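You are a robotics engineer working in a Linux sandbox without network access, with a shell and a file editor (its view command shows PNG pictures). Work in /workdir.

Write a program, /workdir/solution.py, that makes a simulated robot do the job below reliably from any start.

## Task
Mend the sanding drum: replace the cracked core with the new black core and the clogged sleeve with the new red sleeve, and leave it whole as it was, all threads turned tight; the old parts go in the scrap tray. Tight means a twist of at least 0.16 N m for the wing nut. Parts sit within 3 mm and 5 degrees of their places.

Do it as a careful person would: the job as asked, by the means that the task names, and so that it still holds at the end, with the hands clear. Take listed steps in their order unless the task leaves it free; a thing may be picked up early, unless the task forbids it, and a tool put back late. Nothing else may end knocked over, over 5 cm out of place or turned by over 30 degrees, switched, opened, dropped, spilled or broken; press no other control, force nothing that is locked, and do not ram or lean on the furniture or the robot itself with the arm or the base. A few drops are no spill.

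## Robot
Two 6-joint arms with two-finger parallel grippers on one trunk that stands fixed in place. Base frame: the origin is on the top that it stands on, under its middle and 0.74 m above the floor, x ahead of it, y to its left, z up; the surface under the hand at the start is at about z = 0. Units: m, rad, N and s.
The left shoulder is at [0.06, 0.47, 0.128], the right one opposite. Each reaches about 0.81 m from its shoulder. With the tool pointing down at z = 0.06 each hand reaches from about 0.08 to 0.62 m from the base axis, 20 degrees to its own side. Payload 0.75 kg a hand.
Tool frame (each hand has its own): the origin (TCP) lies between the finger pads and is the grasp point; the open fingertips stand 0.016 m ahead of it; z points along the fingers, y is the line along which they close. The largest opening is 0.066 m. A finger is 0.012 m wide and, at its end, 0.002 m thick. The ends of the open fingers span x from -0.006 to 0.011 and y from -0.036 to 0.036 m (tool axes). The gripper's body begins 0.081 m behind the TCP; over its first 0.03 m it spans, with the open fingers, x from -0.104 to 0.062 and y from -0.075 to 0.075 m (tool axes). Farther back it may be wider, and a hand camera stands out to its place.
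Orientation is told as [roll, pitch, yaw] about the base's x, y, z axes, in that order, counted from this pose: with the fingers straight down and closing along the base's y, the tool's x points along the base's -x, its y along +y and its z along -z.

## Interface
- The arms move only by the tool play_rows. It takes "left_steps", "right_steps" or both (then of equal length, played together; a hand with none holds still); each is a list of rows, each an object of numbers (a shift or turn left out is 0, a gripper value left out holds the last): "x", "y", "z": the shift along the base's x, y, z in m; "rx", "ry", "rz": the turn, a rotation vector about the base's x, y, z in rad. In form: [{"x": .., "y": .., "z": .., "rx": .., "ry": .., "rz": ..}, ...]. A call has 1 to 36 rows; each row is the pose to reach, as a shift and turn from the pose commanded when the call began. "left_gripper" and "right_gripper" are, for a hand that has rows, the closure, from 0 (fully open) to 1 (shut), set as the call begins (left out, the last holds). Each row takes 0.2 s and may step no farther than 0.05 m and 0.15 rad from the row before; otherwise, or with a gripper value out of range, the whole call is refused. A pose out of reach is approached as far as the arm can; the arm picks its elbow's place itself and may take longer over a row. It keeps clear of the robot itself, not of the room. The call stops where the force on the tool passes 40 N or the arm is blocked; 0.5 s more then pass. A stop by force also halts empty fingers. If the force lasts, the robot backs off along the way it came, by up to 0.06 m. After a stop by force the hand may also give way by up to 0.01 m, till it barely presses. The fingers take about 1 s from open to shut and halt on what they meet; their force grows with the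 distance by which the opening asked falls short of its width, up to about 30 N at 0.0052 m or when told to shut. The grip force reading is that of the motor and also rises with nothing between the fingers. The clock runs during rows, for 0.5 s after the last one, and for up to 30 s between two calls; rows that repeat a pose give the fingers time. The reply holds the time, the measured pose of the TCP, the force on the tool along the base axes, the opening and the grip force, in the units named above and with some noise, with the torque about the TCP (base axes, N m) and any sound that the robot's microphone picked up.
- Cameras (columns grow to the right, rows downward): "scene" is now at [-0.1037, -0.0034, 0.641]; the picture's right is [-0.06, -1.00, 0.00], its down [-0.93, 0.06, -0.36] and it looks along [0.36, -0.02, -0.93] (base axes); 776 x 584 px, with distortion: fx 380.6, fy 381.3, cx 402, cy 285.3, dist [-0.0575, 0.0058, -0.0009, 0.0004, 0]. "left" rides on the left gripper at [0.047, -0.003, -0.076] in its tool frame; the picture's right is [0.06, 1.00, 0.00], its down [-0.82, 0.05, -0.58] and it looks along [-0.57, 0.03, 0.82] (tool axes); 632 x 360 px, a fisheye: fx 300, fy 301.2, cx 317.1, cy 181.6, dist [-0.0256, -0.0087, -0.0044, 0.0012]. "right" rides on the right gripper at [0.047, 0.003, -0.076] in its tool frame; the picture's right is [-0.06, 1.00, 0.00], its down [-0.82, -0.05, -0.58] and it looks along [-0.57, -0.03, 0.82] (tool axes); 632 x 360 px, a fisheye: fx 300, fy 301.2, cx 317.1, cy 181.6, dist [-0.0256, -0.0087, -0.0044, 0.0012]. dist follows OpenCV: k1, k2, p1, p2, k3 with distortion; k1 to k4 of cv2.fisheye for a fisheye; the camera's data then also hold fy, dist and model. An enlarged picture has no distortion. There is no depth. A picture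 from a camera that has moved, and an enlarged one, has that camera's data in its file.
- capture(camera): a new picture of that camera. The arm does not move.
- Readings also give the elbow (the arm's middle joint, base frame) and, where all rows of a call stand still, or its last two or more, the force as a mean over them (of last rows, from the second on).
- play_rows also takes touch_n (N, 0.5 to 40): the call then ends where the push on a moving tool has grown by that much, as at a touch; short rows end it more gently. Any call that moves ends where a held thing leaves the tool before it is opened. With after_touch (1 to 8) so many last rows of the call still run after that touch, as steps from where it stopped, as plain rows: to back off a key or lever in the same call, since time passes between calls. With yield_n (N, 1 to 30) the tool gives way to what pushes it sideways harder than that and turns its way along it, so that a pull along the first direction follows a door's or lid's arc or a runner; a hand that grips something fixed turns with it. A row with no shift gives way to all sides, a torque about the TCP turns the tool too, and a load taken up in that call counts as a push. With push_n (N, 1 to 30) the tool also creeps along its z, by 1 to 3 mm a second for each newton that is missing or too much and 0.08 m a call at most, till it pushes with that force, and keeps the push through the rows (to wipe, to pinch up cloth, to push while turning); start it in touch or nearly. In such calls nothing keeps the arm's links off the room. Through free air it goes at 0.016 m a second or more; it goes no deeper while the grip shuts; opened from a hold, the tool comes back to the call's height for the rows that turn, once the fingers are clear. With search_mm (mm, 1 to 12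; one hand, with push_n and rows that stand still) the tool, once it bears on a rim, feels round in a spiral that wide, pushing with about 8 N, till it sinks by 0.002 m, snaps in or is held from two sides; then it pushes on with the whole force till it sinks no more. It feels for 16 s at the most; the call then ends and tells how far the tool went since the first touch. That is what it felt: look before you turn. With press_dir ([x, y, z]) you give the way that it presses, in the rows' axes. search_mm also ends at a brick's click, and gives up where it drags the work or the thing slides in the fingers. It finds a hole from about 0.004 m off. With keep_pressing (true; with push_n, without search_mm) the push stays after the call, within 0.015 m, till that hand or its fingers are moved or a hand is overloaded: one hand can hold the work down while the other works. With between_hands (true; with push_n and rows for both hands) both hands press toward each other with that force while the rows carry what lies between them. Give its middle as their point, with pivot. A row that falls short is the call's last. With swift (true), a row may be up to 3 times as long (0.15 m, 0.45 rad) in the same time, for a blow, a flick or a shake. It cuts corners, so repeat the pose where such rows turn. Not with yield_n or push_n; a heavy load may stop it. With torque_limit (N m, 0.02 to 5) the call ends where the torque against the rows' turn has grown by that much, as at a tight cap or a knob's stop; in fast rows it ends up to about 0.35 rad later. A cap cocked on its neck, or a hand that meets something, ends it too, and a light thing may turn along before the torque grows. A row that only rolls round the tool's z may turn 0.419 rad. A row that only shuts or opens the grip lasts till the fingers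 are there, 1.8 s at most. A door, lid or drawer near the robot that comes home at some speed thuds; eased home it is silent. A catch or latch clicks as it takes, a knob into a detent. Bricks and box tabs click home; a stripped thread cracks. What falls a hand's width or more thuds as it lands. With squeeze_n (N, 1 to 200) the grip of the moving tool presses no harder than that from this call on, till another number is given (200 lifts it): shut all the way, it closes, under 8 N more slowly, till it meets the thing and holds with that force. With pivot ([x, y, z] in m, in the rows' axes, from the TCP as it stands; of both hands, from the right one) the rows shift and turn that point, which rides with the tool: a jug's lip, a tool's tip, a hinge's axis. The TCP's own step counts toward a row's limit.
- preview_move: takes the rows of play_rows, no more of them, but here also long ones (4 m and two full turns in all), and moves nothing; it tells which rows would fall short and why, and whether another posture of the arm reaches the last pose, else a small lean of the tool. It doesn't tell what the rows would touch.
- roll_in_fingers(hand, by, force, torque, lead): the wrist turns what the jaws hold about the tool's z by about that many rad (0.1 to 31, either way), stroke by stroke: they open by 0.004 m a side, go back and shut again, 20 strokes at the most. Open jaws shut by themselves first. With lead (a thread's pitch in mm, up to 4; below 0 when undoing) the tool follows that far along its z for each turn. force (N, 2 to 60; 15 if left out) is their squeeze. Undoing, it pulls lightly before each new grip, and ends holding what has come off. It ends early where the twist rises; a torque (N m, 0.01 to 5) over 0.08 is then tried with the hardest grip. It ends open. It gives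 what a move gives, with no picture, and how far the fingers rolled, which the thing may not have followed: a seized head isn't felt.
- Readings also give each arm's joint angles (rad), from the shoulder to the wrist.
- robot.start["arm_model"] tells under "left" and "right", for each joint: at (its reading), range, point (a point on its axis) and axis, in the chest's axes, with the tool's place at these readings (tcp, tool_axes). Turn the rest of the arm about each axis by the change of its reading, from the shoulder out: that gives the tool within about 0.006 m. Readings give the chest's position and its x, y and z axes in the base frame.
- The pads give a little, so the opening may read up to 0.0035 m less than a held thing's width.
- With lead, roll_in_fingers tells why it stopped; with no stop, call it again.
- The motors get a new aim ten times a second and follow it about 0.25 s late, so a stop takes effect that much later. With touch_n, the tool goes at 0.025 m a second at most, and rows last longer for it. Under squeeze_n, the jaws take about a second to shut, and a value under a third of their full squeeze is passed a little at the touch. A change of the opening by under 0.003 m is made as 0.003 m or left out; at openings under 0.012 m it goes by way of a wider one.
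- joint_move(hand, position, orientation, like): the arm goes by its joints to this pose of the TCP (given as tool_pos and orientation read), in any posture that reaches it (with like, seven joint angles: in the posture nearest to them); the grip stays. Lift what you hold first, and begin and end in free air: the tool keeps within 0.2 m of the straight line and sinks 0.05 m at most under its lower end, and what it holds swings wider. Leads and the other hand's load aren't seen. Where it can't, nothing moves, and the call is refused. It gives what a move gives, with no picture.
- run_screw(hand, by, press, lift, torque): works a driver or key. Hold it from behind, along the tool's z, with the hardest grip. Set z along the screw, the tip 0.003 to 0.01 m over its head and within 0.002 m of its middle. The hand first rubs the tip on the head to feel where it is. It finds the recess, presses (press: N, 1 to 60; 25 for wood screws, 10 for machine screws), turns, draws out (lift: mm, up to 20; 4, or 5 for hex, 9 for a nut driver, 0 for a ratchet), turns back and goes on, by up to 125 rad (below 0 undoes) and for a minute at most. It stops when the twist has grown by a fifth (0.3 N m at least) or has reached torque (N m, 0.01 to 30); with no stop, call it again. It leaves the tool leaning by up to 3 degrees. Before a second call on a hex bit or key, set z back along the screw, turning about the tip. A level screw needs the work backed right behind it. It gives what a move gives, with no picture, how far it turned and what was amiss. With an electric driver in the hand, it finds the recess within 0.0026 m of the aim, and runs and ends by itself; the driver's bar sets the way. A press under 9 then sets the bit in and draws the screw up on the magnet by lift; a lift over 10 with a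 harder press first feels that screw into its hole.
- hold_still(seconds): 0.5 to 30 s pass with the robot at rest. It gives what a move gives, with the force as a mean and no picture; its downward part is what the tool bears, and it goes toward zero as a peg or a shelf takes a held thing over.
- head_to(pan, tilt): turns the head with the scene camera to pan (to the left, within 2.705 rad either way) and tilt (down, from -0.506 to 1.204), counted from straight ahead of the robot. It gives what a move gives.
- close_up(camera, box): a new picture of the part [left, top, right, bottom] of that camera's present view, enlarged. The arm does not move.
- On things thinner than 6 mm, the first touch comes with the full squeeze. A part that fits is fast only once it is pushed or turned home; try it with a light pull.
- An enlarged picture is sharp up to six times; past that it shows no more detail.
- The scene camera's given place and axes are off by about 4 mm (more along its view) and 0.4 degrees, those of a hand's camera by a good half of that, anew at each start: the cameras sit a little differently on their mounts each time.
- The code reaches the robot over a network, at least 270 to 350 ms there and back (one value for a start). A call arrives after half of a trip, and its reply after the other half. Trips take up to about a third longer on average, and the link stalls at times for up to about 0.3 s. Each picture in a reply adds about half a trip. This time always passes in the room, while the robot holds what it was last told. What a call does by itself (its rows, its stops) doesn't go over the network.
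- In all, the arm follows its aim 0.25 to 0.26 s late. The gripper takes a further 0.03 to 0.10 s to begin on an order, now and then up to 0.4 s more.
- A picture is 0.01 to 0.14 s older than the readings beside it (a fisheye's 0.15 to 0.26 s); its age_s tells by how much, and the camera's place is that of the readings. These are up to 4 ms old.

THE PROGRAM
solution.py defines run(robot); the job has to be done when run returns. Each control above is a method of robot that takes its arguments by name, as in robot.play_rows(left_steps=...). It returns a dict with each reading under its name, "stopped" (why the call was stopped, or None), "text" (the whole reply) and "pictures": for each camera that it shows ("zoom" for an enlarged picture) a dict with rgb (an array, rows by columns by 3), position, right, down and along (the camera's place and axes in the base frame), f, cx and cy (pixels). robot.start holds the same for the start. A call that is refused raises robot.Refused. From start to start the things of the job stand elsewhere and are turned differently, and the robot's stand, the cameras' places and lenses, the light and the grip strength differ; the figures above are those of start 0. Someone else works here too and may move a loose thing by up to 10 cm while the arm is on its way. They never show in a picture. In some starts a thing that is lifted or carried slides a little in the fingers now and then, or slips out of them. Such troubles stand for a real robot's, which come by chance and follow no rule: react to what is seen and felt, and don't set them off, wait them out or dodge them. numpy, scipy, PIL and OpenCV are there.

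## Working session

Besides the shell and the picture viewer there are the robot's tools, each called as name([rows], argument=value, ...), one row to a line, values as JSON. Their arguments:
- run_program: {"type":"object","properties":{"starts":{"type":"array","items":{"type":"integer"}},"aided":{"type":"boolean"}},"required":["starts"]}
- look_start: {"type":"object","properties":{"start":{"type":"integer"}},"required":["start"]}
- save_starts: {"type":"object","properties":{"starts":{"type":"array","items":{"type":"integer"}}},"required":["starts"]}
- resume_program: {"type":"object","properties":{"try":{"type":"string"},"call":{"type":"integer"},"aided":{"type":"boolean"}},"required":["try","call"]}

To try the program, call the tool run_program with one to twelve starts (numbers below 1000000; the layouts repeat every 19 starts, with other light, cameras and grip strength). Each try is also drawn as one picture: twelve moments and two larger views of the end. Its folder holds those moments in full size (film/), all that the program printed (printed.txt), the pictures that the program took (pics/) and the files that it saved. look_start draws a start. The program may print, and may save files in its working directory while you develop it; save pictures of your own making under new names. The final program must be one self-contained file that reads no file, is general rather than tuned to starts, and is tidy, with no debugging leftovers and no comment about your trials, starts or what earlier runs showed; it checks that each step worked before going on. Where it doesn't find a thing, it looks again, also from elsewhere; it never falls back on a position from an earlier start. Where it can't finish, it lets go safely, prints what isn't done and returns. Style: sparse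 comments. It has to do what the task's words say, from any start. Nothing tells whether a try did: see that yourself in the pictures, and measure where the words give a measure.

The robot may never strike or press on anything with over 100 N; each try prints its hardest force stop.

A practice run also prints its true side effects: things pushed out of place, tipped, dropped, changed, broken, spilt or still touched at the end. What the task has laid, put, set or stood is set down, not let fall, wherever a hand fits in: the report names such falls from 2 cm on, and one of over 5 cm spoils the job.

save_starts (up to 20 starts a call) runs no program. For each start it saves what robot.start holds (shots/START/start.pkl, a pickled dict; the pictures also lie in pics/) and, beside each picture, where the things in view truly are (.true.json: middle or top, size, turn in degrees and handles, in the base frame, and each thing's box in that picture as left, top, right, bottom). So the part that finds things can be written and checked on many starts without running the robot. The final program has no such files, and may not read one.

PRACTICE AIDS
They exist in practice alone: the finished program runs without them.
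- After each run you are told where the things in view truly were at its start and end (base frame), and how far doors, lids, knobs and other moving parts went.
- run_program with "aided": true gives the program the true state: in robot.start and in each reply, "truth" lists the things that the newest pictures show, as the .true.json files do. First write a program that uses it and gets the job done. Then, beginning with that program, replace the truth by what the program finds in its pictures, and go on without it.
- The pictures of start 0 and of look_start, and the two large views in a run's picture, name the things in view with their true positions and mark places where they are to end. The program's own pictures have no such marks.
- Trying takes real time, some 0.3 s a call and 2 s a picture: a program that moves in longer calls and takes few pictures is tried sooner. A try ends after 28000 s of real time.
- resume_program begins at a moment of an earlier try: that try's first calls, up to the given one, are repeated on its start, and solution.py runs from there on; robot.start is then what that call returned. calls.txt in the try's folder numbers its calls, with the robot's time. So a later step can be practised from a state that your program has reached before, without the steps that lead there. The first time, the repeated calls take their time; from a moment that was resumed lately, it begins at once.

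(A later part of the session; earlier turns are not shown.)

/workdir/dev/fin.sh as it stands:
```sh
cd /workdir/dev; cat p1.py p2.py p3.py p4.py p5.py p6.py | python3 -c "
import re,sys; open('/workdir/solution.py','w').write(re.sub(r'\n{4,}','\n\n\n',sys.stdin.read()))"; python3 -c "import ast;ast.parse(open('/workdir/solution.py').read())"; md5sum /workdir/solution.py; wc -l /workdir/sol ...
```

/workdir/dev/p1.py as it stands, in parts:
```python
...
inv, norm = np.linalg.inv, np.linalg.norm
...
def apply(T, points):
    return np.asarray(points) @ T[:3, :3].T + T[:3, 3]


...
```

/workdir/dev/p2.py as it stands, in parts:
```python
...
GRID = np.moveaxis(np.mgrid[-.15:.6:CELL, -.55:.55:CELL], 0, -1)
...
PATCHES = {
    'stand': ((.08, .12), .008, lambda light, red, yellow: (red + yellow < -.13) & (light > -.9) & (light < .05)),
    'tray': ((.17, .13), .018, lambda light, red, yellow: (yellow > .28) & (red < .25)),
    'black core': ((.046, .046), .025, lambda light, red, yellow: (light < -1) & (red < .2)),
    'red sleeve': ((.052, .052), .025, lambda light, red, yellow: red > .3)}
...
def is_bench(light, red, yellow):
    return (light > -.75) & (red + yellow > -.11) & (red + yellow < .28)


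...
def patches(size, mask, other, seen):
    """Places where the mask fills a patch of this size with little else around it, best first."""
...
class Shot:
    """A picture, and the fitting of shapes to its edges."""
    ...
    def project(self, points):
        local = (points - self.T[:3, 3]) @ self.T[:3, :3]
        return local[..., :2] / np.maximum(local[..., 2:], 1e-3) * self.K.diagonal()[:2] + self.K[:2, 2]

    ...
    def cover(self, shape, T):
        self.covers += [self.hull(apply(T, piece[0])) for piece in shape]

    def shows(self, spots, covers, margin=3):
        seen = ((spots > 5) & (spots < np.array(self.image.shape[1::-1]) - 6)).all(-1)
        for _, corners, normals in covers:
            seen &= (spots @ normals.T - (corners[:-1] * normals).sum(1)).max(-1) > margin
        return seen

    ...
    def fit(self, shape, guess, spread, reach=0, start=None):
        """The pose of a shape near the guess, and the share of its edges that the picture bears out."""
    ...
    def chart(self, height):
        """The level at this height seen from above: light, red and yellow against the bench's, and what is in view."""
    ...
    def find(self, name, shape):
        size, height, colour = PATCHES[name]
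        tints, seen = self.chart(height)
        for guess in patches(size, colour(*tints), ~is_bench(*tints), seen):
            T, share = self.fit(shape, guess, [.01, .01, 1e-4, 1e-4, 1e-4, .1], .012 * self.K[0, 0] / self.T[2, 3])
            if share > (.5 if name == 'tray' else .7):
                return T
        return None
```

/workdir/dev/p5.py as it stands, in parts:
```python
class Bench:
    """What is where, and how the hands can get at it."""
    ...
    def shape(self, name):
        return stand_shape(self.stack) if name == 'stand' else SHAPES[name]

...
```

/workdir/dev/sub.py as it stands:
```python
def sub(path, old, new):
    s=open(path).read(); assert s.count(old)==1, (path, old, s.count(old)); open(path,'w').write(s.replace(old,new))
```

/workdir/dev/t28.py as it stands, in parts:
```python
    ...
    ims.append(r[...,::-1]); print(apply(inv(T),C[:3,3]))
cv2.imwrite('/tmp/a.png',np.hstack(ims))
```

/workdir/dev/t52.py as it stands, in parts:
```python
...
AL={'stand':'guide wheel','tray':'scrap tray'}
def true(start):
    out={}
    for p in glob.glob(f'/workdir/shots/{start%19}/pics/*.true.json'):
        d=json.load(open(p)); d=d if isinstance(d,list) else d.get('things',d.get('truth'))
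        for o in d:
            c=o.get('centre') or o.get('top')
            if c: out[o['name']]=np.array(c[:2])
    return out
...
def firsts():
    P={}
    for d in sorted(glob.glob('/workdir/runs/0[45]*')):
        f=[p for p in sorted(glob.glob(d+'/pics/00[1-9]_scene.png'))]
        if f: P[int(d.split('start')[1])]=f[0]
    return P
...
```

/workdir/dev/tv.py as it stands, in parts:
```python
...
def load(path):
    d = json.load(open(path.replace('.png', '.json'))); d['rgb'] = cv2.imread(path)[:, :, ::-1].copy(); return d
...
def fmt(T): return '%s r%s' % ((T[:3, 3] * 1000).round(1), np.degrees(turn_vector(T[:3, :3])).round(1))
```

```bash
cd /workdir/dev; cat p4.py p6.py
```

```text
NARROW, WIDE = [187, 0, 447, 260], [67, 0, 567, 360]
EYE, SIGHT = np.array([.047, 0, -.076]), np.array([-.34, 0, .94])
PAD, FINGERTIP = np.array([.003, 0, .009]), np.array([.003, 0, .0168])
OPEN, TRAVEL = .066, .205
MARGINS = .003, -.002, -.006
TILTS = (0, .2, .35, .5, .62, .75, -.2, -.35, -.5, -.62)
LOOKOUTS = np.array([[.09, 0, 0], [.03, .14, 0], [.03, -.14, 0], [-.1, .1, 0], [-.1, -.1, 0], [.1, .3, 0], [.1, -.3, 0]])
OLD_STACK = ['cracked core', 'clogged sleeve', 'washer', 'wing nut']
SCRAP, SPARES = ('clogged sleeve', 'cracked core'), ('black core', 'red sleeve')
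PERCHING = 'wing nut', 'clogged sleeve', 'red sleeve'
NUT_FREE, PITCH = .145, .0015
FORK, SWING = .52, 1.92
# Opening on the part, height of the grip over its foot, reach of the fingertips past that, squeeze.
GRIPS = {'wing nut': (.0467, .0185, .0143, 25), 'washer': (.0500, .006, .0026, 28),
         'clogged sleeve': (.0508, .024, .008, 8), 'red sleeve': (.0498, .023, .008, 10),
         'cracked core': (.045, .024, .008, 20), 'black core': (.0435, .023, .008, 15)}
# Boxes round the open hand in its own axes: lowest and highest corner.
FINGERS = [[[max(-3 - .33 * d, -25), -35 - .42 * d, 16 - d], [min(9 + .33 * d, 31), 35 + .42 * d, 26 - d]]
           for d in range(10, 101, 10)]
HULL = np.array(FINGERS + [[[-37, -80, -140], [39, 80, -78]], [[28, -18, -105], [66, 18, -67]],
                           [[-108, -29, -150], [0, 29, -83]], [[-75, -75, -300], [62, 75, -140]]]) / 1000
HEELS = np.array([[.066, 0, -.067], [-.108, 0, -.083]])
# The robot's own parts on the bench: the leaning post of its head, and the foot of an arm.
POST = np.vstack([rings((42, z)) - [z / 6000, 0, 0] for z in range(50, 400, 25)])[::4]
FOOT = rings((110, 20), (85, 80), (70, 160))[::2]


def viewing(point, yaw, tilt, distance):
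    return tool(point, yaw, tilt) @ pose(-EYE - distance * SIGHT)


def backed(grip, distance):
    """The pose from which the camera sees what this grip is to take."""
    return grip @ pose(PAD - EYE - distance * SIGHT)


def keyed(name, T):
    return name == 'wing nut' or slant(T) > .1


def crosswise(name, T, yaw):
    """Whether this heading takes the nut by its hub, or a lying part by its ends."""
    return keyed(name, T) and abs(wrap(yaw - heading(T), np.pi)) > .7


def opening(name, T, yaw):
    return .044 if name == 'wing nut' and crosswise(name, T, yaw) else OPEN


def gripping(name, T, yaw, tilt):
    _, height, depth, _ = GRIPS[name]
    if crosswise(name, T, yaw):
        height, depth = (.008, .005) if name == 'wing nut' else (height, .023)
    point = apply(T, [0, 0, height])
    room = (point[2] - foot(name, T)[2] - .005 * abs(np.sin(tilt))) / np.cos(tilt)
    return tool(point, yaw, tilt) @ pose([0, 0, min(depth, room)] - FINGERTIP)


def putting(name, held, spot, yaw, tilt):
    T = tool([0, 0, 0], yaw, tilt)
    return pose(spot - foot(name, T @ held)) @ T


def tidied(name, T):
    """The same pose of a part, level if it nearly is, and with a round part's y axis level."""
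    if slant(T) < .1:
        return upright(*T[:3, 3], heading(T))
    if name == 'wing nut':
        return T
    return upright(*T[:3, 3], np.arctan2(T[1, 2], T[0, 2])) @ pose([0, 0, 0], turn([0, slant(T), 0]))


def aloft(T):
    return lifted(T, max(0, TRAVEL - T[2, 3]))


def aside(T, tilt):
    """The pose from which the camera sees the spindle past a held part."""
    return upright(*(.028 - .03 * tilt) * np.array([np.cos(heading(T)), np.sin(heading(T))])) @ T


def cloud(shape, T):
    points = np.vstack([np.linspace(p, np.roll(p, 1, 0), 20).reshape(-1, 3) for p, _, _ in shape])
    return np.unique((apply(T, points) / .005).round(), axis=0) * .005


def clearance(T, points, width=OPEN):
    out = abs(apply(inv(T), points)[:, None] - HULL.mean(1)) - np.diff(HULL, axis=1)[:, 0] / 2
    out[:, :len(FINGERS), 1] += (OPEN - width) / 2
    return min((norm(out.clip(0), axis=2) + out.max(2).clip(max=0)).min(), apply(T, HEELS)[:, 2].min() - .003)


class Hand(Arm):
    """An arm with its camera, and what it holds."""

    def __init__(self, robot, side):
        super().__init__(robot, side)
        self.mount, self.views = np.eye(4), []
        self.stand = self.load = self.held = self.span = None
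        self.resting = False

    def azimuth(self, point):
        return np.arctan2(*(point - self.chain.points[0])[1::-1])

    def twist(self, T):
        return wrap(heading(T) - self.azimuth(T[:3, 3]))

    def posture(self, T):
        swing = wrap(self.azimuth(T[:3, 3]) - self.azimuth(self.chain.tip[:3, 3]))
        return self.chain.solve(T, [self.chain.zero[0] + self.chain.axes[0, 2] * swing, 0, 1.4, 0, 1.5, 0])

    def reaches(self, T):
        q, (low, high) = self.posture(T), self.chain.limits.T
        inside = (q > low + .15).all() and (q < high - .15).all()
        return inside and q[2] > .62 and norm(gap(self.chain.forward(q)[0], T)) < .001

    def outward(self, T, distance):
        return upright(*distance * unit((T[:3, 3] - self.chain.points[0])[:2])) @ T

    def admits(self, T, margin):
        """Whether the robot's guard against meeting itself lets the hand get there."""
        goal = self.chain.forward(self.posture(self.outward(lifted(T, -.01), -margin)) - self.offsets)[0]
        poses = [aloft(self.where()), *self.route(goal)[:2], *between(aloft(goal), goal, .008, 1)]
        short = re.search(r'short: row ([\d, ]+)', self.robot.preview_move(**self.rows(poses))['text'])
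        return not short or max(map(int, re.findall(r'\d+', short[1]))) < 4

    def go(self, *goals, **options):
        self.resting = False
        stop = self.move(*goals, **options)
        if self.load and abs(self.reading('grip_width') - self.span) > .005:
            name, self.load = self.load, None
            raise Mishap(f'the {name} has left the fingers')
        if stop:
            raise Mishap(f'the {self.side} arm was stopped')

    def lower(self, goal):
        """Goes down in short stages; returns whether the way was free."""
        for T in between(self.where(), goal, .014, 1):
            self.go(T, step=.005, learn=False)
            lag = gap(T, self.where())[2]
            if lag > .006:
                self.play([lifted(self.command, -.004)])
                if gap(T, self.where())[2] > lag - .002:
                    return False
        return True

    def enclose(self, goal, width=OPEN):
        self.travel(lifted(goal, .05))
        self.go(lifted(goal, .04), grip=1 - width / OPEN)
        if not self.lower(goal):
            raise Mishap('the fingers came down on something')
        self.settle(goal)

    def swing(self, spot, twist, pace=.41, **options):
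        """Rolls the hand over this spot to this twist; returns whether it met resistance."""
        for _ in range(5):
            stop = self.roll(twist - self.twist(self.where()), pace, **options)
            if not stop or 'left the tool' not in stop:
                break
            self.move(pose(spot, self.where()[:3, :3]), learn=False)
        return bool(stop)

    def rise(self):
        if self.hemmed_in:
            self.go(self.outward(lifted(self.where(), .005), .012), learn=False)
        if self.where()[2, 3] < TRAVEL - .01:
            self.go(aloft(self.where()), step=.015)
        if not self.load and self.reading('grip_width') < .064:
            self.grip(0)
        if self.adrift:
            self.anchor()

    def route(self, goal):
        ends = aloft(self.where()), aloft(goal)
        middle = (ends[0][:3, 3] + ends[1][:3, 3]) / 2
        twist, tilt = np.mean([(self.twist(T), lean(T)) for T in ends], 0)
        return tool(middle, self.azimuth(middle) + twist, tilt), ends[1], goal

    def travel(self, goal):
        way = gap(self.where(), goal)
        if norm(way[:2]) < .04 and norm(way[3:]) < .5 and abs(self.twist(goal) - self.twist(self.where())) < .5:
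            return self.go(goal, step=.015)
        self.rise()
        self.go(*self.route(goal))

    def rest(self):
        if not self.resting:
            self.travel(tool([.3, self.chain.points[0, 1], .32], 0))
            self.resting = True

    def shot(self, box=NARROW):
        picture = self.robot.close_up(camera=self.side, box=box)['pictures']['zoom']
        return Shot(picture, self.where() @ self.mount @ inv(self.read()))

    def look(self, box=NARROW):
        shot = self.shot(box)
        shot.cover(fingers(self.reading('grip_width')), self.where())
        return shot

    def sight_fingers(self):
        """Finds where the camera truly sits on the hand."""
        T, share = self.shot().match(fingers(self.reading('grip_width')), self.where(), [.003] * 3 + [.004] * 3, 40)
        if share > .6:
            self.mount = inv(T) @ self.where() @ self.mount
        return share > .6

    def learn(self, stand, anchor):
        """Fits the joints' offsets to all views of the stand."""
        self.views.append((self.joints(), inv(self.where()) @ stand @ pose([0, 0, .1])))

        def errors(x):
            misses = [gap(upright(*x[6:8], .1, x[8]), self.chain.forward(q + x[:6])[0] @ seen) for q, seen in self.views]
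            return np.r_[np.ravel(misses / np.repeat([.001, .005], 3)), x[:6] / [.02, .02, .02, .04, .04, .06],
                         (x[6:8] - anchor[:2, 3]) / .006]

        start = np.r_[self.offsets, stand[:2, 3], heading(stand)]
        self.offsets = least_squares(errors, start, x_scale=.01, loss='soft_l1', f_scale=2).x[:6]
        self.keep_stand(self.where() @ self.views[-1][1] @ pose([0, 0, -.1]))

    def keep_stand(self, T):
        self.stand = upright(*(apply(T, [0, 0, .14]) - [0, 0, .14]), heading(T))

    def release(self):
        self.load = None
        self.grip(max(0, .85 - self.reading('grip_width') / OPEN), squeeze_n=200)


def run(robot):
    job = Job(robot)
    steps = job.steps()
    for i, (_, *step) in enumerate(steps):
        try:
            job.attempt(*step)
        except Trouble as trouble:
            job.withdraw()
            print(f'Stopped, as {trouble}. Not done: ' + '; '.join(title for title, *_ in steps[i:]) + '.')
            return
    print('The sanding drum is mended.')
```

```bash
cd /workdir/dev; sed -n 258,360p p5.py; cat t51.py
```

```text
                return self.move_tray(T)
        raise Trouble('the tray was not found')

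    def follow_spares(self, shot):
        for name in set(SPARES) & set(self.places):
            T = shot.find(name, SHAPES[name])
            if T is not None and .012 < norm(gap(T, self.places[name])[:2]) < .12:
                self.places[name] = T

    def traces(self, name, shot):
        """Spots where this picture may show the part."""
        height = body(name, np.eye(4))[:, 2].mean()
        self.cover_tall(shot, name, np.array([-9, 0, 0]))
        (tints, seen), (before, bare) = shot.chart(height), self.first_sight.chart(height)
        changed = norm(tints - before, axis=0) > .2
        mask = PATCHES[name][2](*tints) & (changed | ~bare) if name in PATCHES else changed & (norm(tints, axis=0) > .2)
        seen &= cKDTree(self.clutter[:, :2]).query(GRID, distance_upper_bound=.02)[0] > .012
        for other in set(self.places) & set(GRIPS):
            seen &= norm(GRID - foot(other, self.places[other])[:2], axis=2) > .03
        spots = [T[:2, 3] for T in patches((.03 + height,) * 2, mask, mask, seen)]
        return [np.r_[GRID[mask & seen & (norm(GRID - spot, axis=2) < .045)].mean(0), 0] for spot in spots]

    def spotted(self, name, shot, spot):
        self.cover_tall(shot, name, spot)
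        T, share = shot.recognise(name, spot)
        if share > .6:
            self.places[name] = self.grounded(name, T, shot)
        return share > .6

    def confirmed(self, name):
        """Takes a closer look at what seems to be the part."""
        hand = self.vantage(body(name, self.places[name]).mean(0), .18)
        if hand is None:
            del self.places[name]
            return False
        with suppress(Mishap):
            self.see_part(hand, name, .75)
        return name in self.places

    def on_stand(self, name):
        """Whether a part that slipped has come down on the spindle, on its tip or on top of the stack."""
        hand, *view = self.overhead()
        self.clear_view(but=hand)
        hand.travel(self.stand_view(hand, *view))
        height = top_of(self.stack) - .005 if name in PERCHING else TIP - .015
        if self.spotted(name, hand.look(), apply(hand.stand, [0, 0, height])):
            at = (inv(hand.stand) @ self.places[name])[:3, 3]
            on_top = norm(at[:2]) > .004 or at[2] > SEATS[name] + .025
            on_tip = norm(at - [0, 0, TIP - .005]) < .01
            if not (on_top if name in PERCHING else on_tip):
                del self.places[name]
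            elif self.confirmed(name):
                return True
        return self.on_spindle(name)

    def search(self, name):
        """Finds a part that has gone astray, on the stand or on the bench."""
        near = min(self.hands, key=lambda hand: hand.resting).where()[:3, 3]
        if name not in self.laid and self.on_stand(name):
            return
        self.find_tray()
        for shot, look_at in self.overviews(near, NARROW):
            self.follow_spares(shot)
            for spot in sorted(self.traces(name, shot), key=lambda spot: norm(spot - near)):
                if self.spotted(name, look_at(spot), spot) and self.confirmed(name):
                    return
        raise Trouble(f'the {name} was not found')

    def see_stand(self, hand, yaw, tilt, distance=.22, doubtful=None):
        """Looks at the stand to correct the hand, and to tell whether a doubtful part is on it."""
        self.clear_view(but=hand)
        hand.travel(self.stand_view(hand, yaw, tilt, distance))
        shot, first = hand.look(), hand.stand is None
        guess, spread, reach = (self.places['stand'], (.02, .06), 150) if first else (hand.stand, (.005, .02), 50)
        stack = [name for name in self.stack if name != doubtful]
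        stand, share = shot.match(stand_shape(stack), guess, np.repeat(spread, 3), reach)
        if doubtful:
            T, other = shot.match(stand_shape(stack + [doubtful]), guess, np.repeat(spread, 3), reach)
            if doubtful == 'wing nut' or other > np.clip(share + .08, .66, .85):
                stack.append(doubtful)
                stand, share = (T, other) if other > share else (stand, share)
        if share < .45:
            raise Mishap('the stand was not recognised')
        if 'wing nut' in stack:
            guesses = [stand @ upright(0, 0, z, a) for z in (SEATS['wing nut'], NUT_FREE) for a in np.arange(0, np.pi, .13)]
            nut, share = shot.likeliest(SHAPES['wing nut'], guesses, [.0005, .0005, .003, .01, .01, .1], 0, 4)
            if share > .55:
                self.nut = upright(0, 0, (inv(stand) @ nut)[2, 3], heading(nut) - heading(stand))
            elif doubtful:
                stack.pop()
            else:
                raise Mishap('the wing nut was not recognised')
        self.stack = stack
        hand.learn(stand, self.places['stand'])

    def overhead(self):
        """The hand, heading and tilt for working straight over the spindle."""
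        spot = self.places['stand'][:3, 3]
        for tilt, hand in product((0, .1, .2), self.nearest_first(spot)):
            if hand.reaches(tool(spot + [0, 0, TRAVEL], hand.azimuth(spot), tilt)):
                return hand, hand.azimuth(spot), tilt
        raise Trouble('the spindle is out of reach')

from tv import *
def tint(path):
    sh=Shot(load(path)); spots=sh.project(np.dstack([GRID,0*GRID[...,0]])); seen=sh.shows(spots,[])
    r,g,b=np.log(sample(sh.image,spots)+12).transpose(2,0,1); t=np.array([(r+g+b)/3,r-g,g-b])
    near=seen&(GRID[...,0]>0)&(GRID[...,0]<.4)&(abs(GRID[...,1])<.35)
    old=seen&(t[0]>4.5)&(t[1]+t[2]>.15)&(t[2]<.5)
    return np.median(t[:,near],1),np.median(t[:,old],1) if old.any() else np.zeros(3)
if __name__=='__main__':
    print(*tint('/workdir/runs/058_start166/pics/007_scene.png'))
    P={p.split('start')[1].split('/')[0]:p for p in glob.glob('/workdir/runs/*/pics/000_scene.png')}
    P.update({p.split('/')[3]:p for p in glob.glob('/workdir/shots/*/pics/000_scene.png')})
    A=np.array([[int(k),*tint(p)[0]] for k,p in P.items()]); A=np.c_[A,A[:,2]+A[:,3]]
    print(len(A)); print(np.percentile(A[:,1:],[0,2,10,50,90,98,100],axis=0).round(2)); print(A[np.argsort(A[:,4])[[0,1,2,3,4,-3,-2,-1]]].round(2))
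```

```bash
cd /workdir/dev; cat > t53.py <<'E'
from t52 import *
def one2(s):
    path=f'/workdir/shots/{s}/pics/000_scene.png'
    sh=Shot(load(path)); b=Bench([]); t=true(s); bad=[]
    for name in PATCHES:
        T=sh.find(name,b.shape(name))
        if T is None: bad.append('no '+name); continue
        sh.cover(b.shape(name),T)
        if AL.get(name,name) in t and norm(T[:2,3]-t[AL.get(name,name)])>.02: bad.append('WRONG '+name)
    return s,bad
if __name__=='__main__':
    with Pool(2) as pool: R=pool.map(one2,list(range(2000,2100)),4)
    print([(s,s%19,b) for s,b in R if b])
E
time python3 t53.py
```

```text
[(2003, 8, ['no stand', 'WRONG tray'])]
real	2m6.494s
user	3m27.654s
sys	0m32.698s
```

```bash
cd /workdir/dev; sed -n 236,260p p5.py; cat > t54.py <<'E'
from t52 import *
s=int(sys.argv[1])
sh=Shot(load(f'/workdir/shots/{s}/pics/000_scene.png')); b=Bench([]); t=true(s); print(t)
ims=[]
for name in PATCHES:
    size,h,col=PATCHES[name]; tints,seen=sh.chart(h)
    m=col(*tints); o=~is_bench(*tints)
    im=np.dstack([m*255,o*120,seen*60]).astype(np.uint8)[::-1,::-1]; ims.append(im)
    for g in patches(size,m,o,seen):
        T,share=sh.fit(b.shape(name),g,[.01,.01,1e-4,1e-4,1e-4,.1],.012*sh.K[0,0]/sh.T[2,3]); print(name,fmt(g),fmt(T),round(share,2))
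    p=t.get(AL.get(name,name))
    if p is not None:
        near=norm(GRID-p,axis=2)<min(size)/2*.9
        print(name,np.percentile(tints[:,near],[10,50,90],axis=1).round(2).tolist())
cv2.imwrite('/tmp/a.png',np.vstack([np.hstack(ims[:2]),np.hstack(ims[2:])]))
E
python3 t54.py 2003; python3 - <<'E'
import cv2,glob,numpy as np
R=[]
for cam in 'scene','left','right':
    A=[]
    for p in glob.glob(f'/workdir/shots/*/pics/000_{cam}.png')+glob.glob(f'/workdir/runs/0[45]*/pics/000_{cam}.png'):
        im=cv2.imread(p).astype(float)
        h,w=im.shape[:2]
        c=im[h//4:3*h//4,w//4:3*w//4]
        A.append((p.split('/')[3],(c.min(2)>245).mean().round(2),(c.max(2)>250).mean().round(2),np.percentile(c.mean(2),75).round()))
    print(cam,len(A),sorted(A,key=lambda a:-a[3])[:6],sorted(A,key=lambda a:a[3])[:3],sep='\n')
E
```

```text
            hand = self.vantage(spot, .33)
            if hand:
                yield hand.look(box), lambda spot: hand.look()

    def survey(self):
        for shot, _ in self.overviews(np.zeros(3)):
            first = self.first_sight = self.first_sight or shot
            for name in [name for name in PATCHES if name not in self.places]:
                T = shot.find(name, self.shape(name))
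                if T is not None:
                    self.places[name] = T
                    shot.cover(self.shape(name), T)
                    first.cover(self.shape(name), T)
            self.note_clutter(first)
            if len(self.places) == len(PATCHES):
                return
        raise Trouble('not found: ' + ', '.join(name for name in PATCHES if name not in self.places))

    def find_tray(self):
        for shot, _ in self.overviews(self.places['tray'][:3, 3]):
            T = shot.find('tray', SHAPES['tray'])
            if T is not None:
                return self.move_tray(T)
        raise Trouble('the tray was not found')

{'guide wheel': array([ 0.3 , -0.06]), 'black core': array([0.135, 0.053]), 'red sleeve': array([0.277, 0.085]), 'clamp washer': array([ 0.3 , -0.06]), 'wing nut': array([ 0.3 , -0.06]), 'clogged sleeve': array([ 0.3 , -0.06]), 'scrap tray': array([ 0.356, -0.344]), 'oil can': array([0.63, 0.47]), 'leaflet': array([0.542, 0.044])}
stand [[-0.83, -0.12, -0.04], [-0.49, -0.03, 0.11], [-0.22, 0.13, 0.26]]
tray [ 362.5 -305.     0. ] r[  0.   0. 150.] [ 348.6 -317.6   -0. ] r[ -0.   -0.  150.2] 0.36
tray [-150.  -132.5    0. ] r[ 0.  0. 90.] [-163.7 -131.4    0. ] r[-0.  -0.  89.4] 0.47
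tray [-150. -265.    0.] r[  0.   0. 100.] [-164.9 -264.7    0. ] r[-0.  -0.  89.9] 0.39
tray [-150.   162.5    0. ] r[ 0.  0. 80.] [-163.   162.5    0. ] r[-0.  -0.  89.9] 0.65
tray [ 282.5 -407.5    0. ] r[  0.   0. 130.] [ 283.6 -404.8   -0. ] r[ -0.    0.  130.9] 0.1
tray [ 202.5 -517.5    0. ] r[ 0.  0. 60.] [ 204.4 -519.6    0. ] r[ 0.   0.  59.7] 0.03
tray [-150.    32.5    0. ] r[ 0.  0. 80.] [-151.1   33.1    0. ] r[-0.  -0.  79.8] 0.09
tray [-150.   292.5    0. ] r[ 0.  0. 80.] [-152.3  292.9    0. ] r[-0.  -0.  79.5] 0.1
tray [[-0.5, 0.01, 0.74], [-0.34, 0.11, 0.78], [-0.26, 0.23, 0.87]]
black core [ 82.5 515.    0. ] r[0. 0. 0.] [ 83.3 506.3  -0. ] r[ 0. -0. -0.] 0.55
black core [-55.  422.5   0. ] r[0. 0. 0.] [-61.2 412.   -0. ] r[ 0. -0. -0.] 0.08
black core [ 595. -435.    0.] r[0. 0. 0.] [ 592.1 -437.7   -0. ] r[-0.  0.  0.] 0.57
black core [ 87.5 420.    0. ] r[0. 0. 0.] [ 80.7 420.3  -0. ] r[ 0. -0. -0.] 0.25
black core [125.   47.5   0. ] r[0. 0. 0.] [132.1  53.3  -0. ] r[-0.  -0.  -0.1] 1.0
black core [  5. 470.   0.] r[0. 0. 0.] [ 15.5 462.6  -0. ] r[ 0.  0. -0.] 0.28
black core [ 597.5 -302.5    0. ] r[0. 0. 0.] [ 603.  -299.8    0. ] r[-0.  0. -0.] 0.28
black core [ 32.5 417.5   0. ] r[0. 0. 0.] [ 24.7 420.5   0. ] r[-0. -0.  0.] 0.35
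black core [[-1.41, -0.01, 0.05], [-0.75, -0.0, 0.05], [-0.67, 0.05, 0.17]]
red sleeve [272.5  85.    0. ] r[0. 0. 0.] [271.6  84.8  -0. ] r[ 0.  -0.   0.1] 1.0
red sleeve [532.5 -12.5   0. ] r[0. 0. 0.] [544.8 -13.2   0. ] r[-0.  0.  0.] 0.57
red sleeve [322.5 100.    0. ] r[0. 0. 0.] [318.6  95.9  -0. ] r[ 0. -0. -0.] 0.42
red sleeve [222.5  70.    0. ] r[0. 0. 0.] [226.2  73.2   0. ] r[-0.  0.  0.] 0.0
red sleeve [[-1.46, 0.15, 0.23], [-0.88, 0.54, 0.29], [-0.38, 0.71, 0.39]]
scene
248
[('2003', np.float64(0.51), np.float64(0.85), np.float64(255.0)), ('16', np.float64(0.0), np.float64(0.59), np.float64(233.0)), ('2086', np.float64(0.0), np.float64(0.24), np.float64(227.0)), ('13', np.float64(0.0), np.float64(0.01), np.float64(221.0)), ('6', np.float64(0.0), np.float64(0.0), np.float64(214.0)), ('7', np.float64(0.0), np.float64(0.0), np.float64(213.0))]
[('2056', np.float64(0.0), np.float64(0.0), np.float64(123.0)), ('042_start97', np.float64(0.0), np.float64(0.0), np.float64(147.0)), ('2079', np.float64(0.0), np.float64(0.0), np.float64(152.0))]
left
248
[('2019', np.float64(0.01), np.float64(0.49), np.float64(239.0)), ('2086', np.float64(0.0), np.float64(0.16), np.float64(232.0)), ('051_start89', np.float64(0.0), np.float64(0.13), np.float64(226.0)), ('041_start89', np.float64(0.0), np.float64(0.13), np.float64(226.0)), ('050_start89', np.float64(0.0), np.float64(0.13), np.float64(226.0)), ('041_start92', np.float64(0.0), np.float64(0.0), np.float64(221.0))]
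[('2056', np.float64(0.0), np.float64(0.0), np.float64(146.0)), ('057_start159', np.float64(0.0), np.float64(0.0), np.float64(147.0)), ('2075', np.float64(0.0), np.float64(0.0), np.float64(150.0))]
right
248
[('2044', np.float64(0.0), np.float64(0.15), np.float64(226.0)), ('2082', np.float64(0.0), np.float64(0.0), np.float64(215.0)), ('7', np.float64(0.0), np.float64(0.01), np.float64(209.0)), ('2069', np.float64(0.0), np.float64(0.0), np.float64(206.0)), ('053_start145', np.float64(0.01), np.float64(0.01), np.float64(202.0)), ('057_start163', np.float64(0.0), np.float64(0.0), np.float64(201.0))]
[('2068', np.float64(0.0), np.float64(0.0), np.float64(115.0)), ('051_start117', np.float64(0.0), np.float64(0.0), np.float64(131.0)), ('046_start117', np.float64(0.0), np.float64(0.0), np.float64(131.0))]
```

View /tmp/a.png

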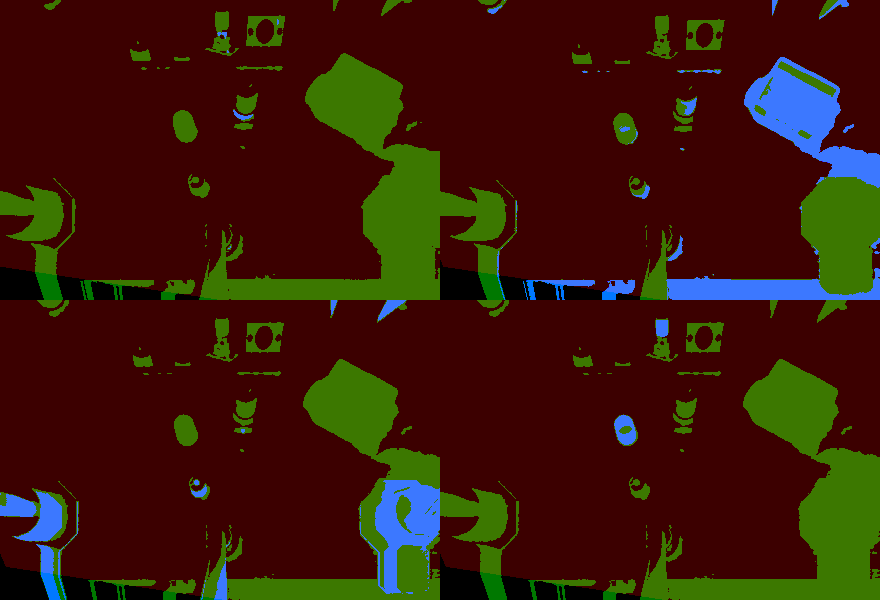

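```bash
cd /workdir/dev; cat > t55.py <<'E'
from t52 import *
def one3(a):
    s,path=a
    sh=Shot(load(path)); b=Bench([]); t=true(s); out=[]
    for name in PATCHES:
        T=sh.find(name,b.shape(name))
        if T is None: continue
        P=apply(T,b.shape(name)[-1][0])
        out.append((round(sh.shows(sh.project(P),sh.covers).mean(),2),s,name,T[:2,3].round(2).tolist()))
        sh.cover(b.shape(name),T)
    return out
if __name__=='__main__':
    P=firsts(); J=[(2003,'/workdir/shots/2003/pics/000_scene.png')]+[(s,p) for s,p in P.items() if s>=153]
    with Pool(2) as pool: R=sum(pool.map(one3,J,2),[])
    print(sorted(R)[:12]); print(min(r[3][0] for r in R if r[1]!=2003), max(r[3][0] for r in R))
E
python3 t55.py
```

```text
[(np.float64(0.27), 158, 'black core', [0.35, -0.06]), (np.float64(0.3), 154, 'black core', [0.41, 0.11]), (np.float64(0.49), 2003, 'tray', [-0.16, 0.16]), (np.float64(1.0), 153, 'black core', [0.19, 0.38]), (np.float64(1.0), 153, 'red sleeve', [0.21, 0.26]), (np.float64(1.0), 153, 'stand', [0.3, 0.09]), (np.float64(1.0), 153, 'tray', [0.17, -0.22]), (np.float64(1.0), 154, 'red sleeve', [0.33, 0.24]), (np.float64(1.0), 154, 'stand', [0.31, 0.08]), (np.float64(1.0), 154, 'tray', [0.37, -0.11]), (np.float64(1.0), 155, 'black core', [0.2, 0.24]), (np.float64(1.0), 155, 'red sleeve', [0.04, 0.13])]
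0.0 0.41
```

```bash
cd /workdir/dev; python3 - <<'E'
from sub import sub
sub('p2.py',"""            if share > (.5 if name == 'tray' else .7):
                return T""","""            framed = self.shows(self.project(apply(T, shape[-1][0])), []).mean() > .7
            if framed and share > (.5 if name == 'tray' else .7):
                return T""")
E
python3 t55.py; sh fin.sh; python3 t7.py 2>&1 | tail -3
```

```text
[(np.float64(0.27), 158, 'black core', [0.35, -0.06]), (np.float64(0.3), 154, 'black core', [0.41, 0.11]), (np.float64(1.0), 153, 'black core', [0.19, 0.38]), (np.float64(1.0), 153, 'red sleeve', [0.21, 0.26]), (np.float64(1.0), 153, 'stand', [0.3, 0.09]), (np.float64(1.0), 153, 'tray', [0.17, -0.22]), (np.float64(1.0), 154, 'red sleeve', [0.33, 0.24]), (np.float64(1.0), 154, 'stand', [0.31, 0.08]), (np.float64(1.0), 154, 'tray', [0.37, -0.11]), (np.float64(1.0), 155, 'black core', [0.2, 0.24]), (np.float64(1.0), 155, 'red sleeve', [0.04, 0.13]), (np.float64(1.0), 155, 'stand', [0.15, 0.09])]
0.0 0.41
93d68b67fbef4342da8aae065ec12489  /workdir/solution.py
1413 /workdir/solution.py
```

run_program(starts=[166,2003,2077,2019,2068,2056,2004])

```text
start 166: the program ran to its end; ended at 794 s after 388 calls; force stops 0; side effects: none; picture: runs/064_start166/film.png
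truly, at the start (base frame, m): guide wheel middle [0.3, 0.09, 0.068], turned -90.0 degrees; black core middle [0.15, 0.099, 0.025], turned -115.0 degrees; red sleeve middle [0.398, 0.205, 0.025], turned 17.0 degrees; clamp washer middle [0.3, 0.09, 0.13], turned -90.0 degrees; wing nut middle [0.3, 0.09, 0.149], turned -90.0 degrees; clogged sleeve middle [0.3, 0.09, 0.099], turned -90.0 degrees; scrap tray top [0.352, -0.141, 0.004], turned -103.0 degrees; leaflet middle [0.585, 0.155, 0.133], turned -94.0 degrees
truly, at the end (base frame, m): guide wheel middle [0.3, 0.09, 0.068], turned -89.0 degrees; black core middle [0.3, 0.09, 0.099], turned -95.0 degrees; red sleeve middle [0.3, 0.09, 0.099], turned -1.0 degrees; clamp washer middle [0.3, 0.091, 0.13], turned -89.0 degrees; wing nut middle [0.3, 0.09, 0.149], turned -142.0 degrees; cracked core middle [0.344, -0.178, 0.029], turned -83.0 degrees; clogged sleeve middle [0.363, -0.113, 0.029], turned -93.0 degrees; scrap tray top [0.353, -0.141, 0.004], turned -103.0 degrees
The sanding drum is mended.

start 2003: the program ran to its end; ended at 777 s after 401 calls; force stops 0; side effects: none; picture: runs/064_start2003/film.png
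truly, at the start (base frame, m): guide wheel middle [0.3, -0.06, 0.068], turned -90.0 degrees; black core middle [0.135, 0.053, 0.025], turned -164.0 degrees; red sleeve middle [0.277, 0.085, 0.025], turned 94.0 degrees; clamp washer middle [0.3, -0.06, 0.13], turned -90.0 degrees; wing nut middle [0.3, -0.06, 0.149], turned -90.0 degrees; clogged sleeve middle [0.3, -0.06, 0.099], turned -90.0 degrees; scrap tray top [0.356, -0.344, 0.004], turned -118.0 degrees; scrap tray middle [0.356, -0.344, 0.018], turned -118.0 degrees; oil can middle [0.63, 0.47, 0.093], turned -60.0 degrees; leaflet middle [0.542, 0.044, 0.133], turned -89.0 degrees
truly, at the end (base frame, m): guide wheel middle [0.3, -0.06, 0.068], turned -91.0 degrees; red sleeve middle [0.301, -0.06, 0.099], turned 89.0 degrees; clamp washer middle [0.3, -0.061, 0.13], turned -89.0 degrees; wing nut middle [0.3, -0.06, 0.149], turned -28.0 degrees; cracked core middle [0.337, -0.374, 0.029], turned -75.0 degrees; clogged sleeve middle [0.375, -0.315, 0.029], turned -109.0 degrees; scrap tray top [0.356, -0.344, 0.004], turned -118.0 degrees; scrap tray middle [0.356, -0.344, 0.018], turned -118.0 degrees; oil can middle [0.63, 0.47, 0.093], turned -60.0 degrees
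The sanding drum is mended.

start 2077: the program ran to its end; ended at 743 s after 374 calls; force stops 0; side effects: none; picture: runs/064_start2077/film.png
truly, at the start (base frame, m): guide wheel middle [0.25, -0.06, 0.068], turned -90.0 degrees; black core middle [0.344, -0.062, 0.025], turned 26.0 degrees; red sleeve middle [0.16, 0.272, 0.025], turned -118.0 degrees; clamp washer middle [0.25, -0.06, 0.13], turned -90.0 degrees; wing nut middle [0.25, -0.06, 0.149], turned -90.0 degrees; clogged sleeve middle [0.25, -0.06, 0.099], turned -90.0 degrees; scrap tray top [0.326, -0.33, 0.004], turned -82.0 degrees; scrap tray middle [0.326, -0.33, 0.018], turned -82.0 degrees; leaflet middle [0.561, 0.006, 0.133], turned -90.0 degrees
truly, at the end (base frame, m): guide wheel middle [0.25, -0.06, 0.068], turned -90.0 degrees; black core middle [0.25, -0.06, 0.099], turned 79.0 degrees; red sleeve middle [0.25, -0.061, 0.099], turned -142.0 degrees; clamp washer middle [0.25, -0.06, 0.13], turned -90.0 degrees; wing nut middle [0.25, -0.06, 0.149], turned -20.0 degrees; cracked core middle [0.331, -0.365, 0.029], turned -78.0 degrees; clogged sleeve middle [0.324, -0.298, 0.029], turned -65.0 degrees; scrap tray top [0.326, -0.33, 0.004], turned -82.0 degrees; scrap tray middle [0.326, -0.33, 0.018], turned -82.0 degrees; oil can middle [0.58, 0.47, 0.093], turned -60.0 degrees
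The sanding drum is mended.

start 2019: the program ran to its end; ended at 811 s after 397 calls; force stops 0; side effects: none; picture: runs/064_start2019/film.png
truly, at the start (base frame, m): guide wheel middle [0.25, 0.04, 0.068], turned -90.0 degrees; black core middle [0.203, 0.162, 0.025], turned -24.0 degrees; red sleeve middle [0.352, 0.354, 0.025], turned 63.0 degrees; clamp washer middle [0.25, 0.04, 0.13], turned -90.0 degrees; wing nut middle [0.25, 0.04, 0.149], turned -90.0 degrees; clogged sleeve middle [0.25, 0.04, 0.099], turned -90.0 degrees; scrap tray top [0.178, -0.221, 0.004], turned -114.0 degrees; leaflet middle [0.459, -0.08, 0.133], turned -81.0 degrees; scrap tray middle [0.178, -0.221, 0.018], turned -114.0 degrees
truly, at the end (base frame, m): guide wheel middle [0.25, 0.04, 0.068], turned -90.0 degrees; black core middle [0.25, 0.04, 0.099], turned 170.0 degrees; red sleeve middle [0.25, 0.041, 0.099], turned -11.0 degrees; clamp washer middle [0.25, 0.04, 0.13], turned -90.0 degrees; wing nut middle [0.25, 0.04, 0.149], turned 22.0 degrees; cracked core middle [0.165, -0.255, 0.029], turned -97.0 degrees; clogged sleeve middle [0.194, -0.188, 0.029], turned -95.0 degrees; scrap tray top [0.179, -0.22, 0.004], turned -114.0 degrees; oil can middle [0.58, 0.57, 0.093], turned -60.0 degrees; scrap tray middle [0.179, -0.22, 0.018], turned -114.0 degrees
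Trying again: the black core is not where it was.
The sanding drum is mended.

start 2068: the program ran to its end; ended at 838 s after 386 calls; force stops 0; side effects: none; picture: runs/064_start2068/film.png
truly, at the start (base frame, m): guide wheel middle [0.3, 0.09, 0.068], turned -90.0 degrees; black core middle [0.332, 0.208, 0.025], turned -118.0 degrees; red sleeve middle [0.04, 0.267, 0.025], turned 79.0 degrees; clamp washer middle [0.3, 0.09, 0.13], turned -90.0 degrees; wing nut middle [0.3, 0.09, 0.149], turned -90.0 degrees; clogged sleeve middle [0.3, 0.09, 0.099], turned -90.0 degrees; scrap tray top [0.338, -0.187, 0.004], turned -65.0 degrees; leaflet middle [0.566, 0.225, 0.133], turned -102.0 degrees; scrap tray middle [0.338, -0.187, 0.018], turned -65.0 degrees
truly, at the end (base frame, m): guide wheel middle [0.3, 0.09, 0.068], turned -91.0 degrees; black core middle [0.3, 0.09, 0.099], turned -133.0 degrees; red sleeve middle [0.299, 0.09, 0.099], turned 112.0 degrees; clamp washer middle [0.3, 0.09, 0.13], turned -96.0 degrees; wing nut middle [0.3, 0.09, 0.149], turned 36.0 degrees; cracked core middle [0.355, -0.222, 0.029], turned -47.0 degrees; clogged sleeve middle [0.327, -0.155, 0.029], turned -88.0 degrees; scrap tray top [0.339, -0.186, 0.004], turned -65.0 degrees; scrap tray middle [0.339, -0.186, 0.018], turned -65.0 degrees; leaflet middle [0.566, 0.225, 0.133], turned -102.0 degrees
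The sanding drum is mended.

start 2056: the program ran to its end; ended at 813 s after 389 calls; force stops 0; side effects: none; picture: runs/064_start2056/film.png
truly, at the start (base frame, m): guide wheel middle [0.2, 0.09, 0.068], turned -90.0 degrees; black core middle [0.005, 0.248, 0.025], turned 39.0 degrees; red sleeve middle [0.092, 0.104, 0.025], turned 59.0 degrees; clamp washer middle [0.2, 0.09, 0.13], turned -90.0 degrees; wing nut middle [0.2, 0.09, 0.149], turned -90.0 degrees; cracked core middle [0.2, 0.09, 0.099], turned -90.0 degrees; clogged sleeve middle [0.2, 0.09, 0.099], turned -90.0 degrees; scrap tray top [0.259, -0.258, 0.004], turned -93.0 degrees; leaflet middle [0.411, 0.222, 0.133], turned -82.0 degrees; scrap tray middle [0.259, -0.258, 0.018], turned -93.0 degrees; oil can middle [0.53, 0.62, 0.093], turned -60.0 degrees
truly, at the end (base frame, m): guide wheel middle [0.2, 0.089, 0.068], turned -89.0 degrees; red sleeve middle [0.2, 0.089, 0.099], turned 87.0 degrees; clamp washer middle [0.2, 0.09, 0.13], turned -87.0 degrees; wing nut middle [0.2, 0.09, 0.149], turned 23.0 degrees; cracked core middle [0.257, -0.295, 0.029], turned -81.0 degrees; clogged sleeve middle [0.262, -0.222, 0.029], turned -87.0 degrees; scrap tray top [0.26, -0.256, 0.004], turned -93.0 degrees; leaflet middle [0.411, 0.222, 0.133], turned -82.0 degrees; scrap tray middle [0.26, -0.256, 0.018], turned -93.0 degrees; oil can middle [0.53, 0.62, 0.093], turned -60.0 degrees
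The sanding drum is mended.

start 2004: the program ran to its end; ended at 808 s after 386 calls; force stops 0; side effects: none; picture: runs/064_start2004/film.png
truly, at the start (base frame, m): guide wheel middle [0.25, 0.04, 0.068], turned -90.0 degrees; black core middle [0.131, -0.012, 0.025], turned 65.0 degrees; red sleeve middle [0.299, 0.209, 0.025], turned -87.0 degrees; clamp washer middle [0.25, 0.04, 0.13], turned -90.0 degrees; wing nut middle [0.25, 0.04, 0.149], turned -90.0 degrees; clogged sleeve middle [0.25, 0.04, 0.099], turned -90.0 degrees; scrap tray top [0.224, -0.226, 0.004], turned -85.0 degrees; scrap tray middle [0.224, -0.226, 0.018], turned -85.0 degrees; leaflet middle [0.5, 0.057, 0.133], turned -84.0 degrees
truly, at the end (base frame, m): guide wheel middle [0.25, 0.04, 0.068], turned -89.0 degrees; black core middle [0.25, 0.04, 0.099], turned 12.0 degrees; red sleeve middle [0.251, 0.039, 0.099], turned -105.0 degrees; clamp washer middle [0.25, 0.039, 0.13], turned -90.0 degrees; wing nut middle [0.25, 0.04, 0.149], turned 24.0 degrees; cracked core middle [0.227, -0.264, 0.029], turned -67.0 degrees; clogged sleeve middle [0.222, -0.191, 0.029], turned -85.0 degrees; scrap tray top [0.225, -0.225, 0.004], turned -85.0 degrees; scrap tray middle [0.225, -0.225, 0.018], turned -85.0 degrees; oil can middle [0.58, 0.57, 0.093], turned -60.0 degrees
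The sanding drum is mended.
```

```bash
cd /workdir; cp solution.py dev/old/final_064.py; ls runs/064_start2003/film runs/064_start2056/film
```

```text
runs/064_start2003/film:
00_0s.png
01_34s.png
02_77s.png
03_120s.png
04_169s.png
05_235s.png
06_294s.png
07_408s.png
08_563s.png
09_696s.png
10_774s.png
11_777s.png

runs/064_start2056/film:
00_0s.png
01_34s.png
02_75s.png
03_118s.png
04_172s.png
05_241s.png
06_299s.png
07_417s.png
08_572s.png
09_714s.png
10_810s.png
11_813s.png
```

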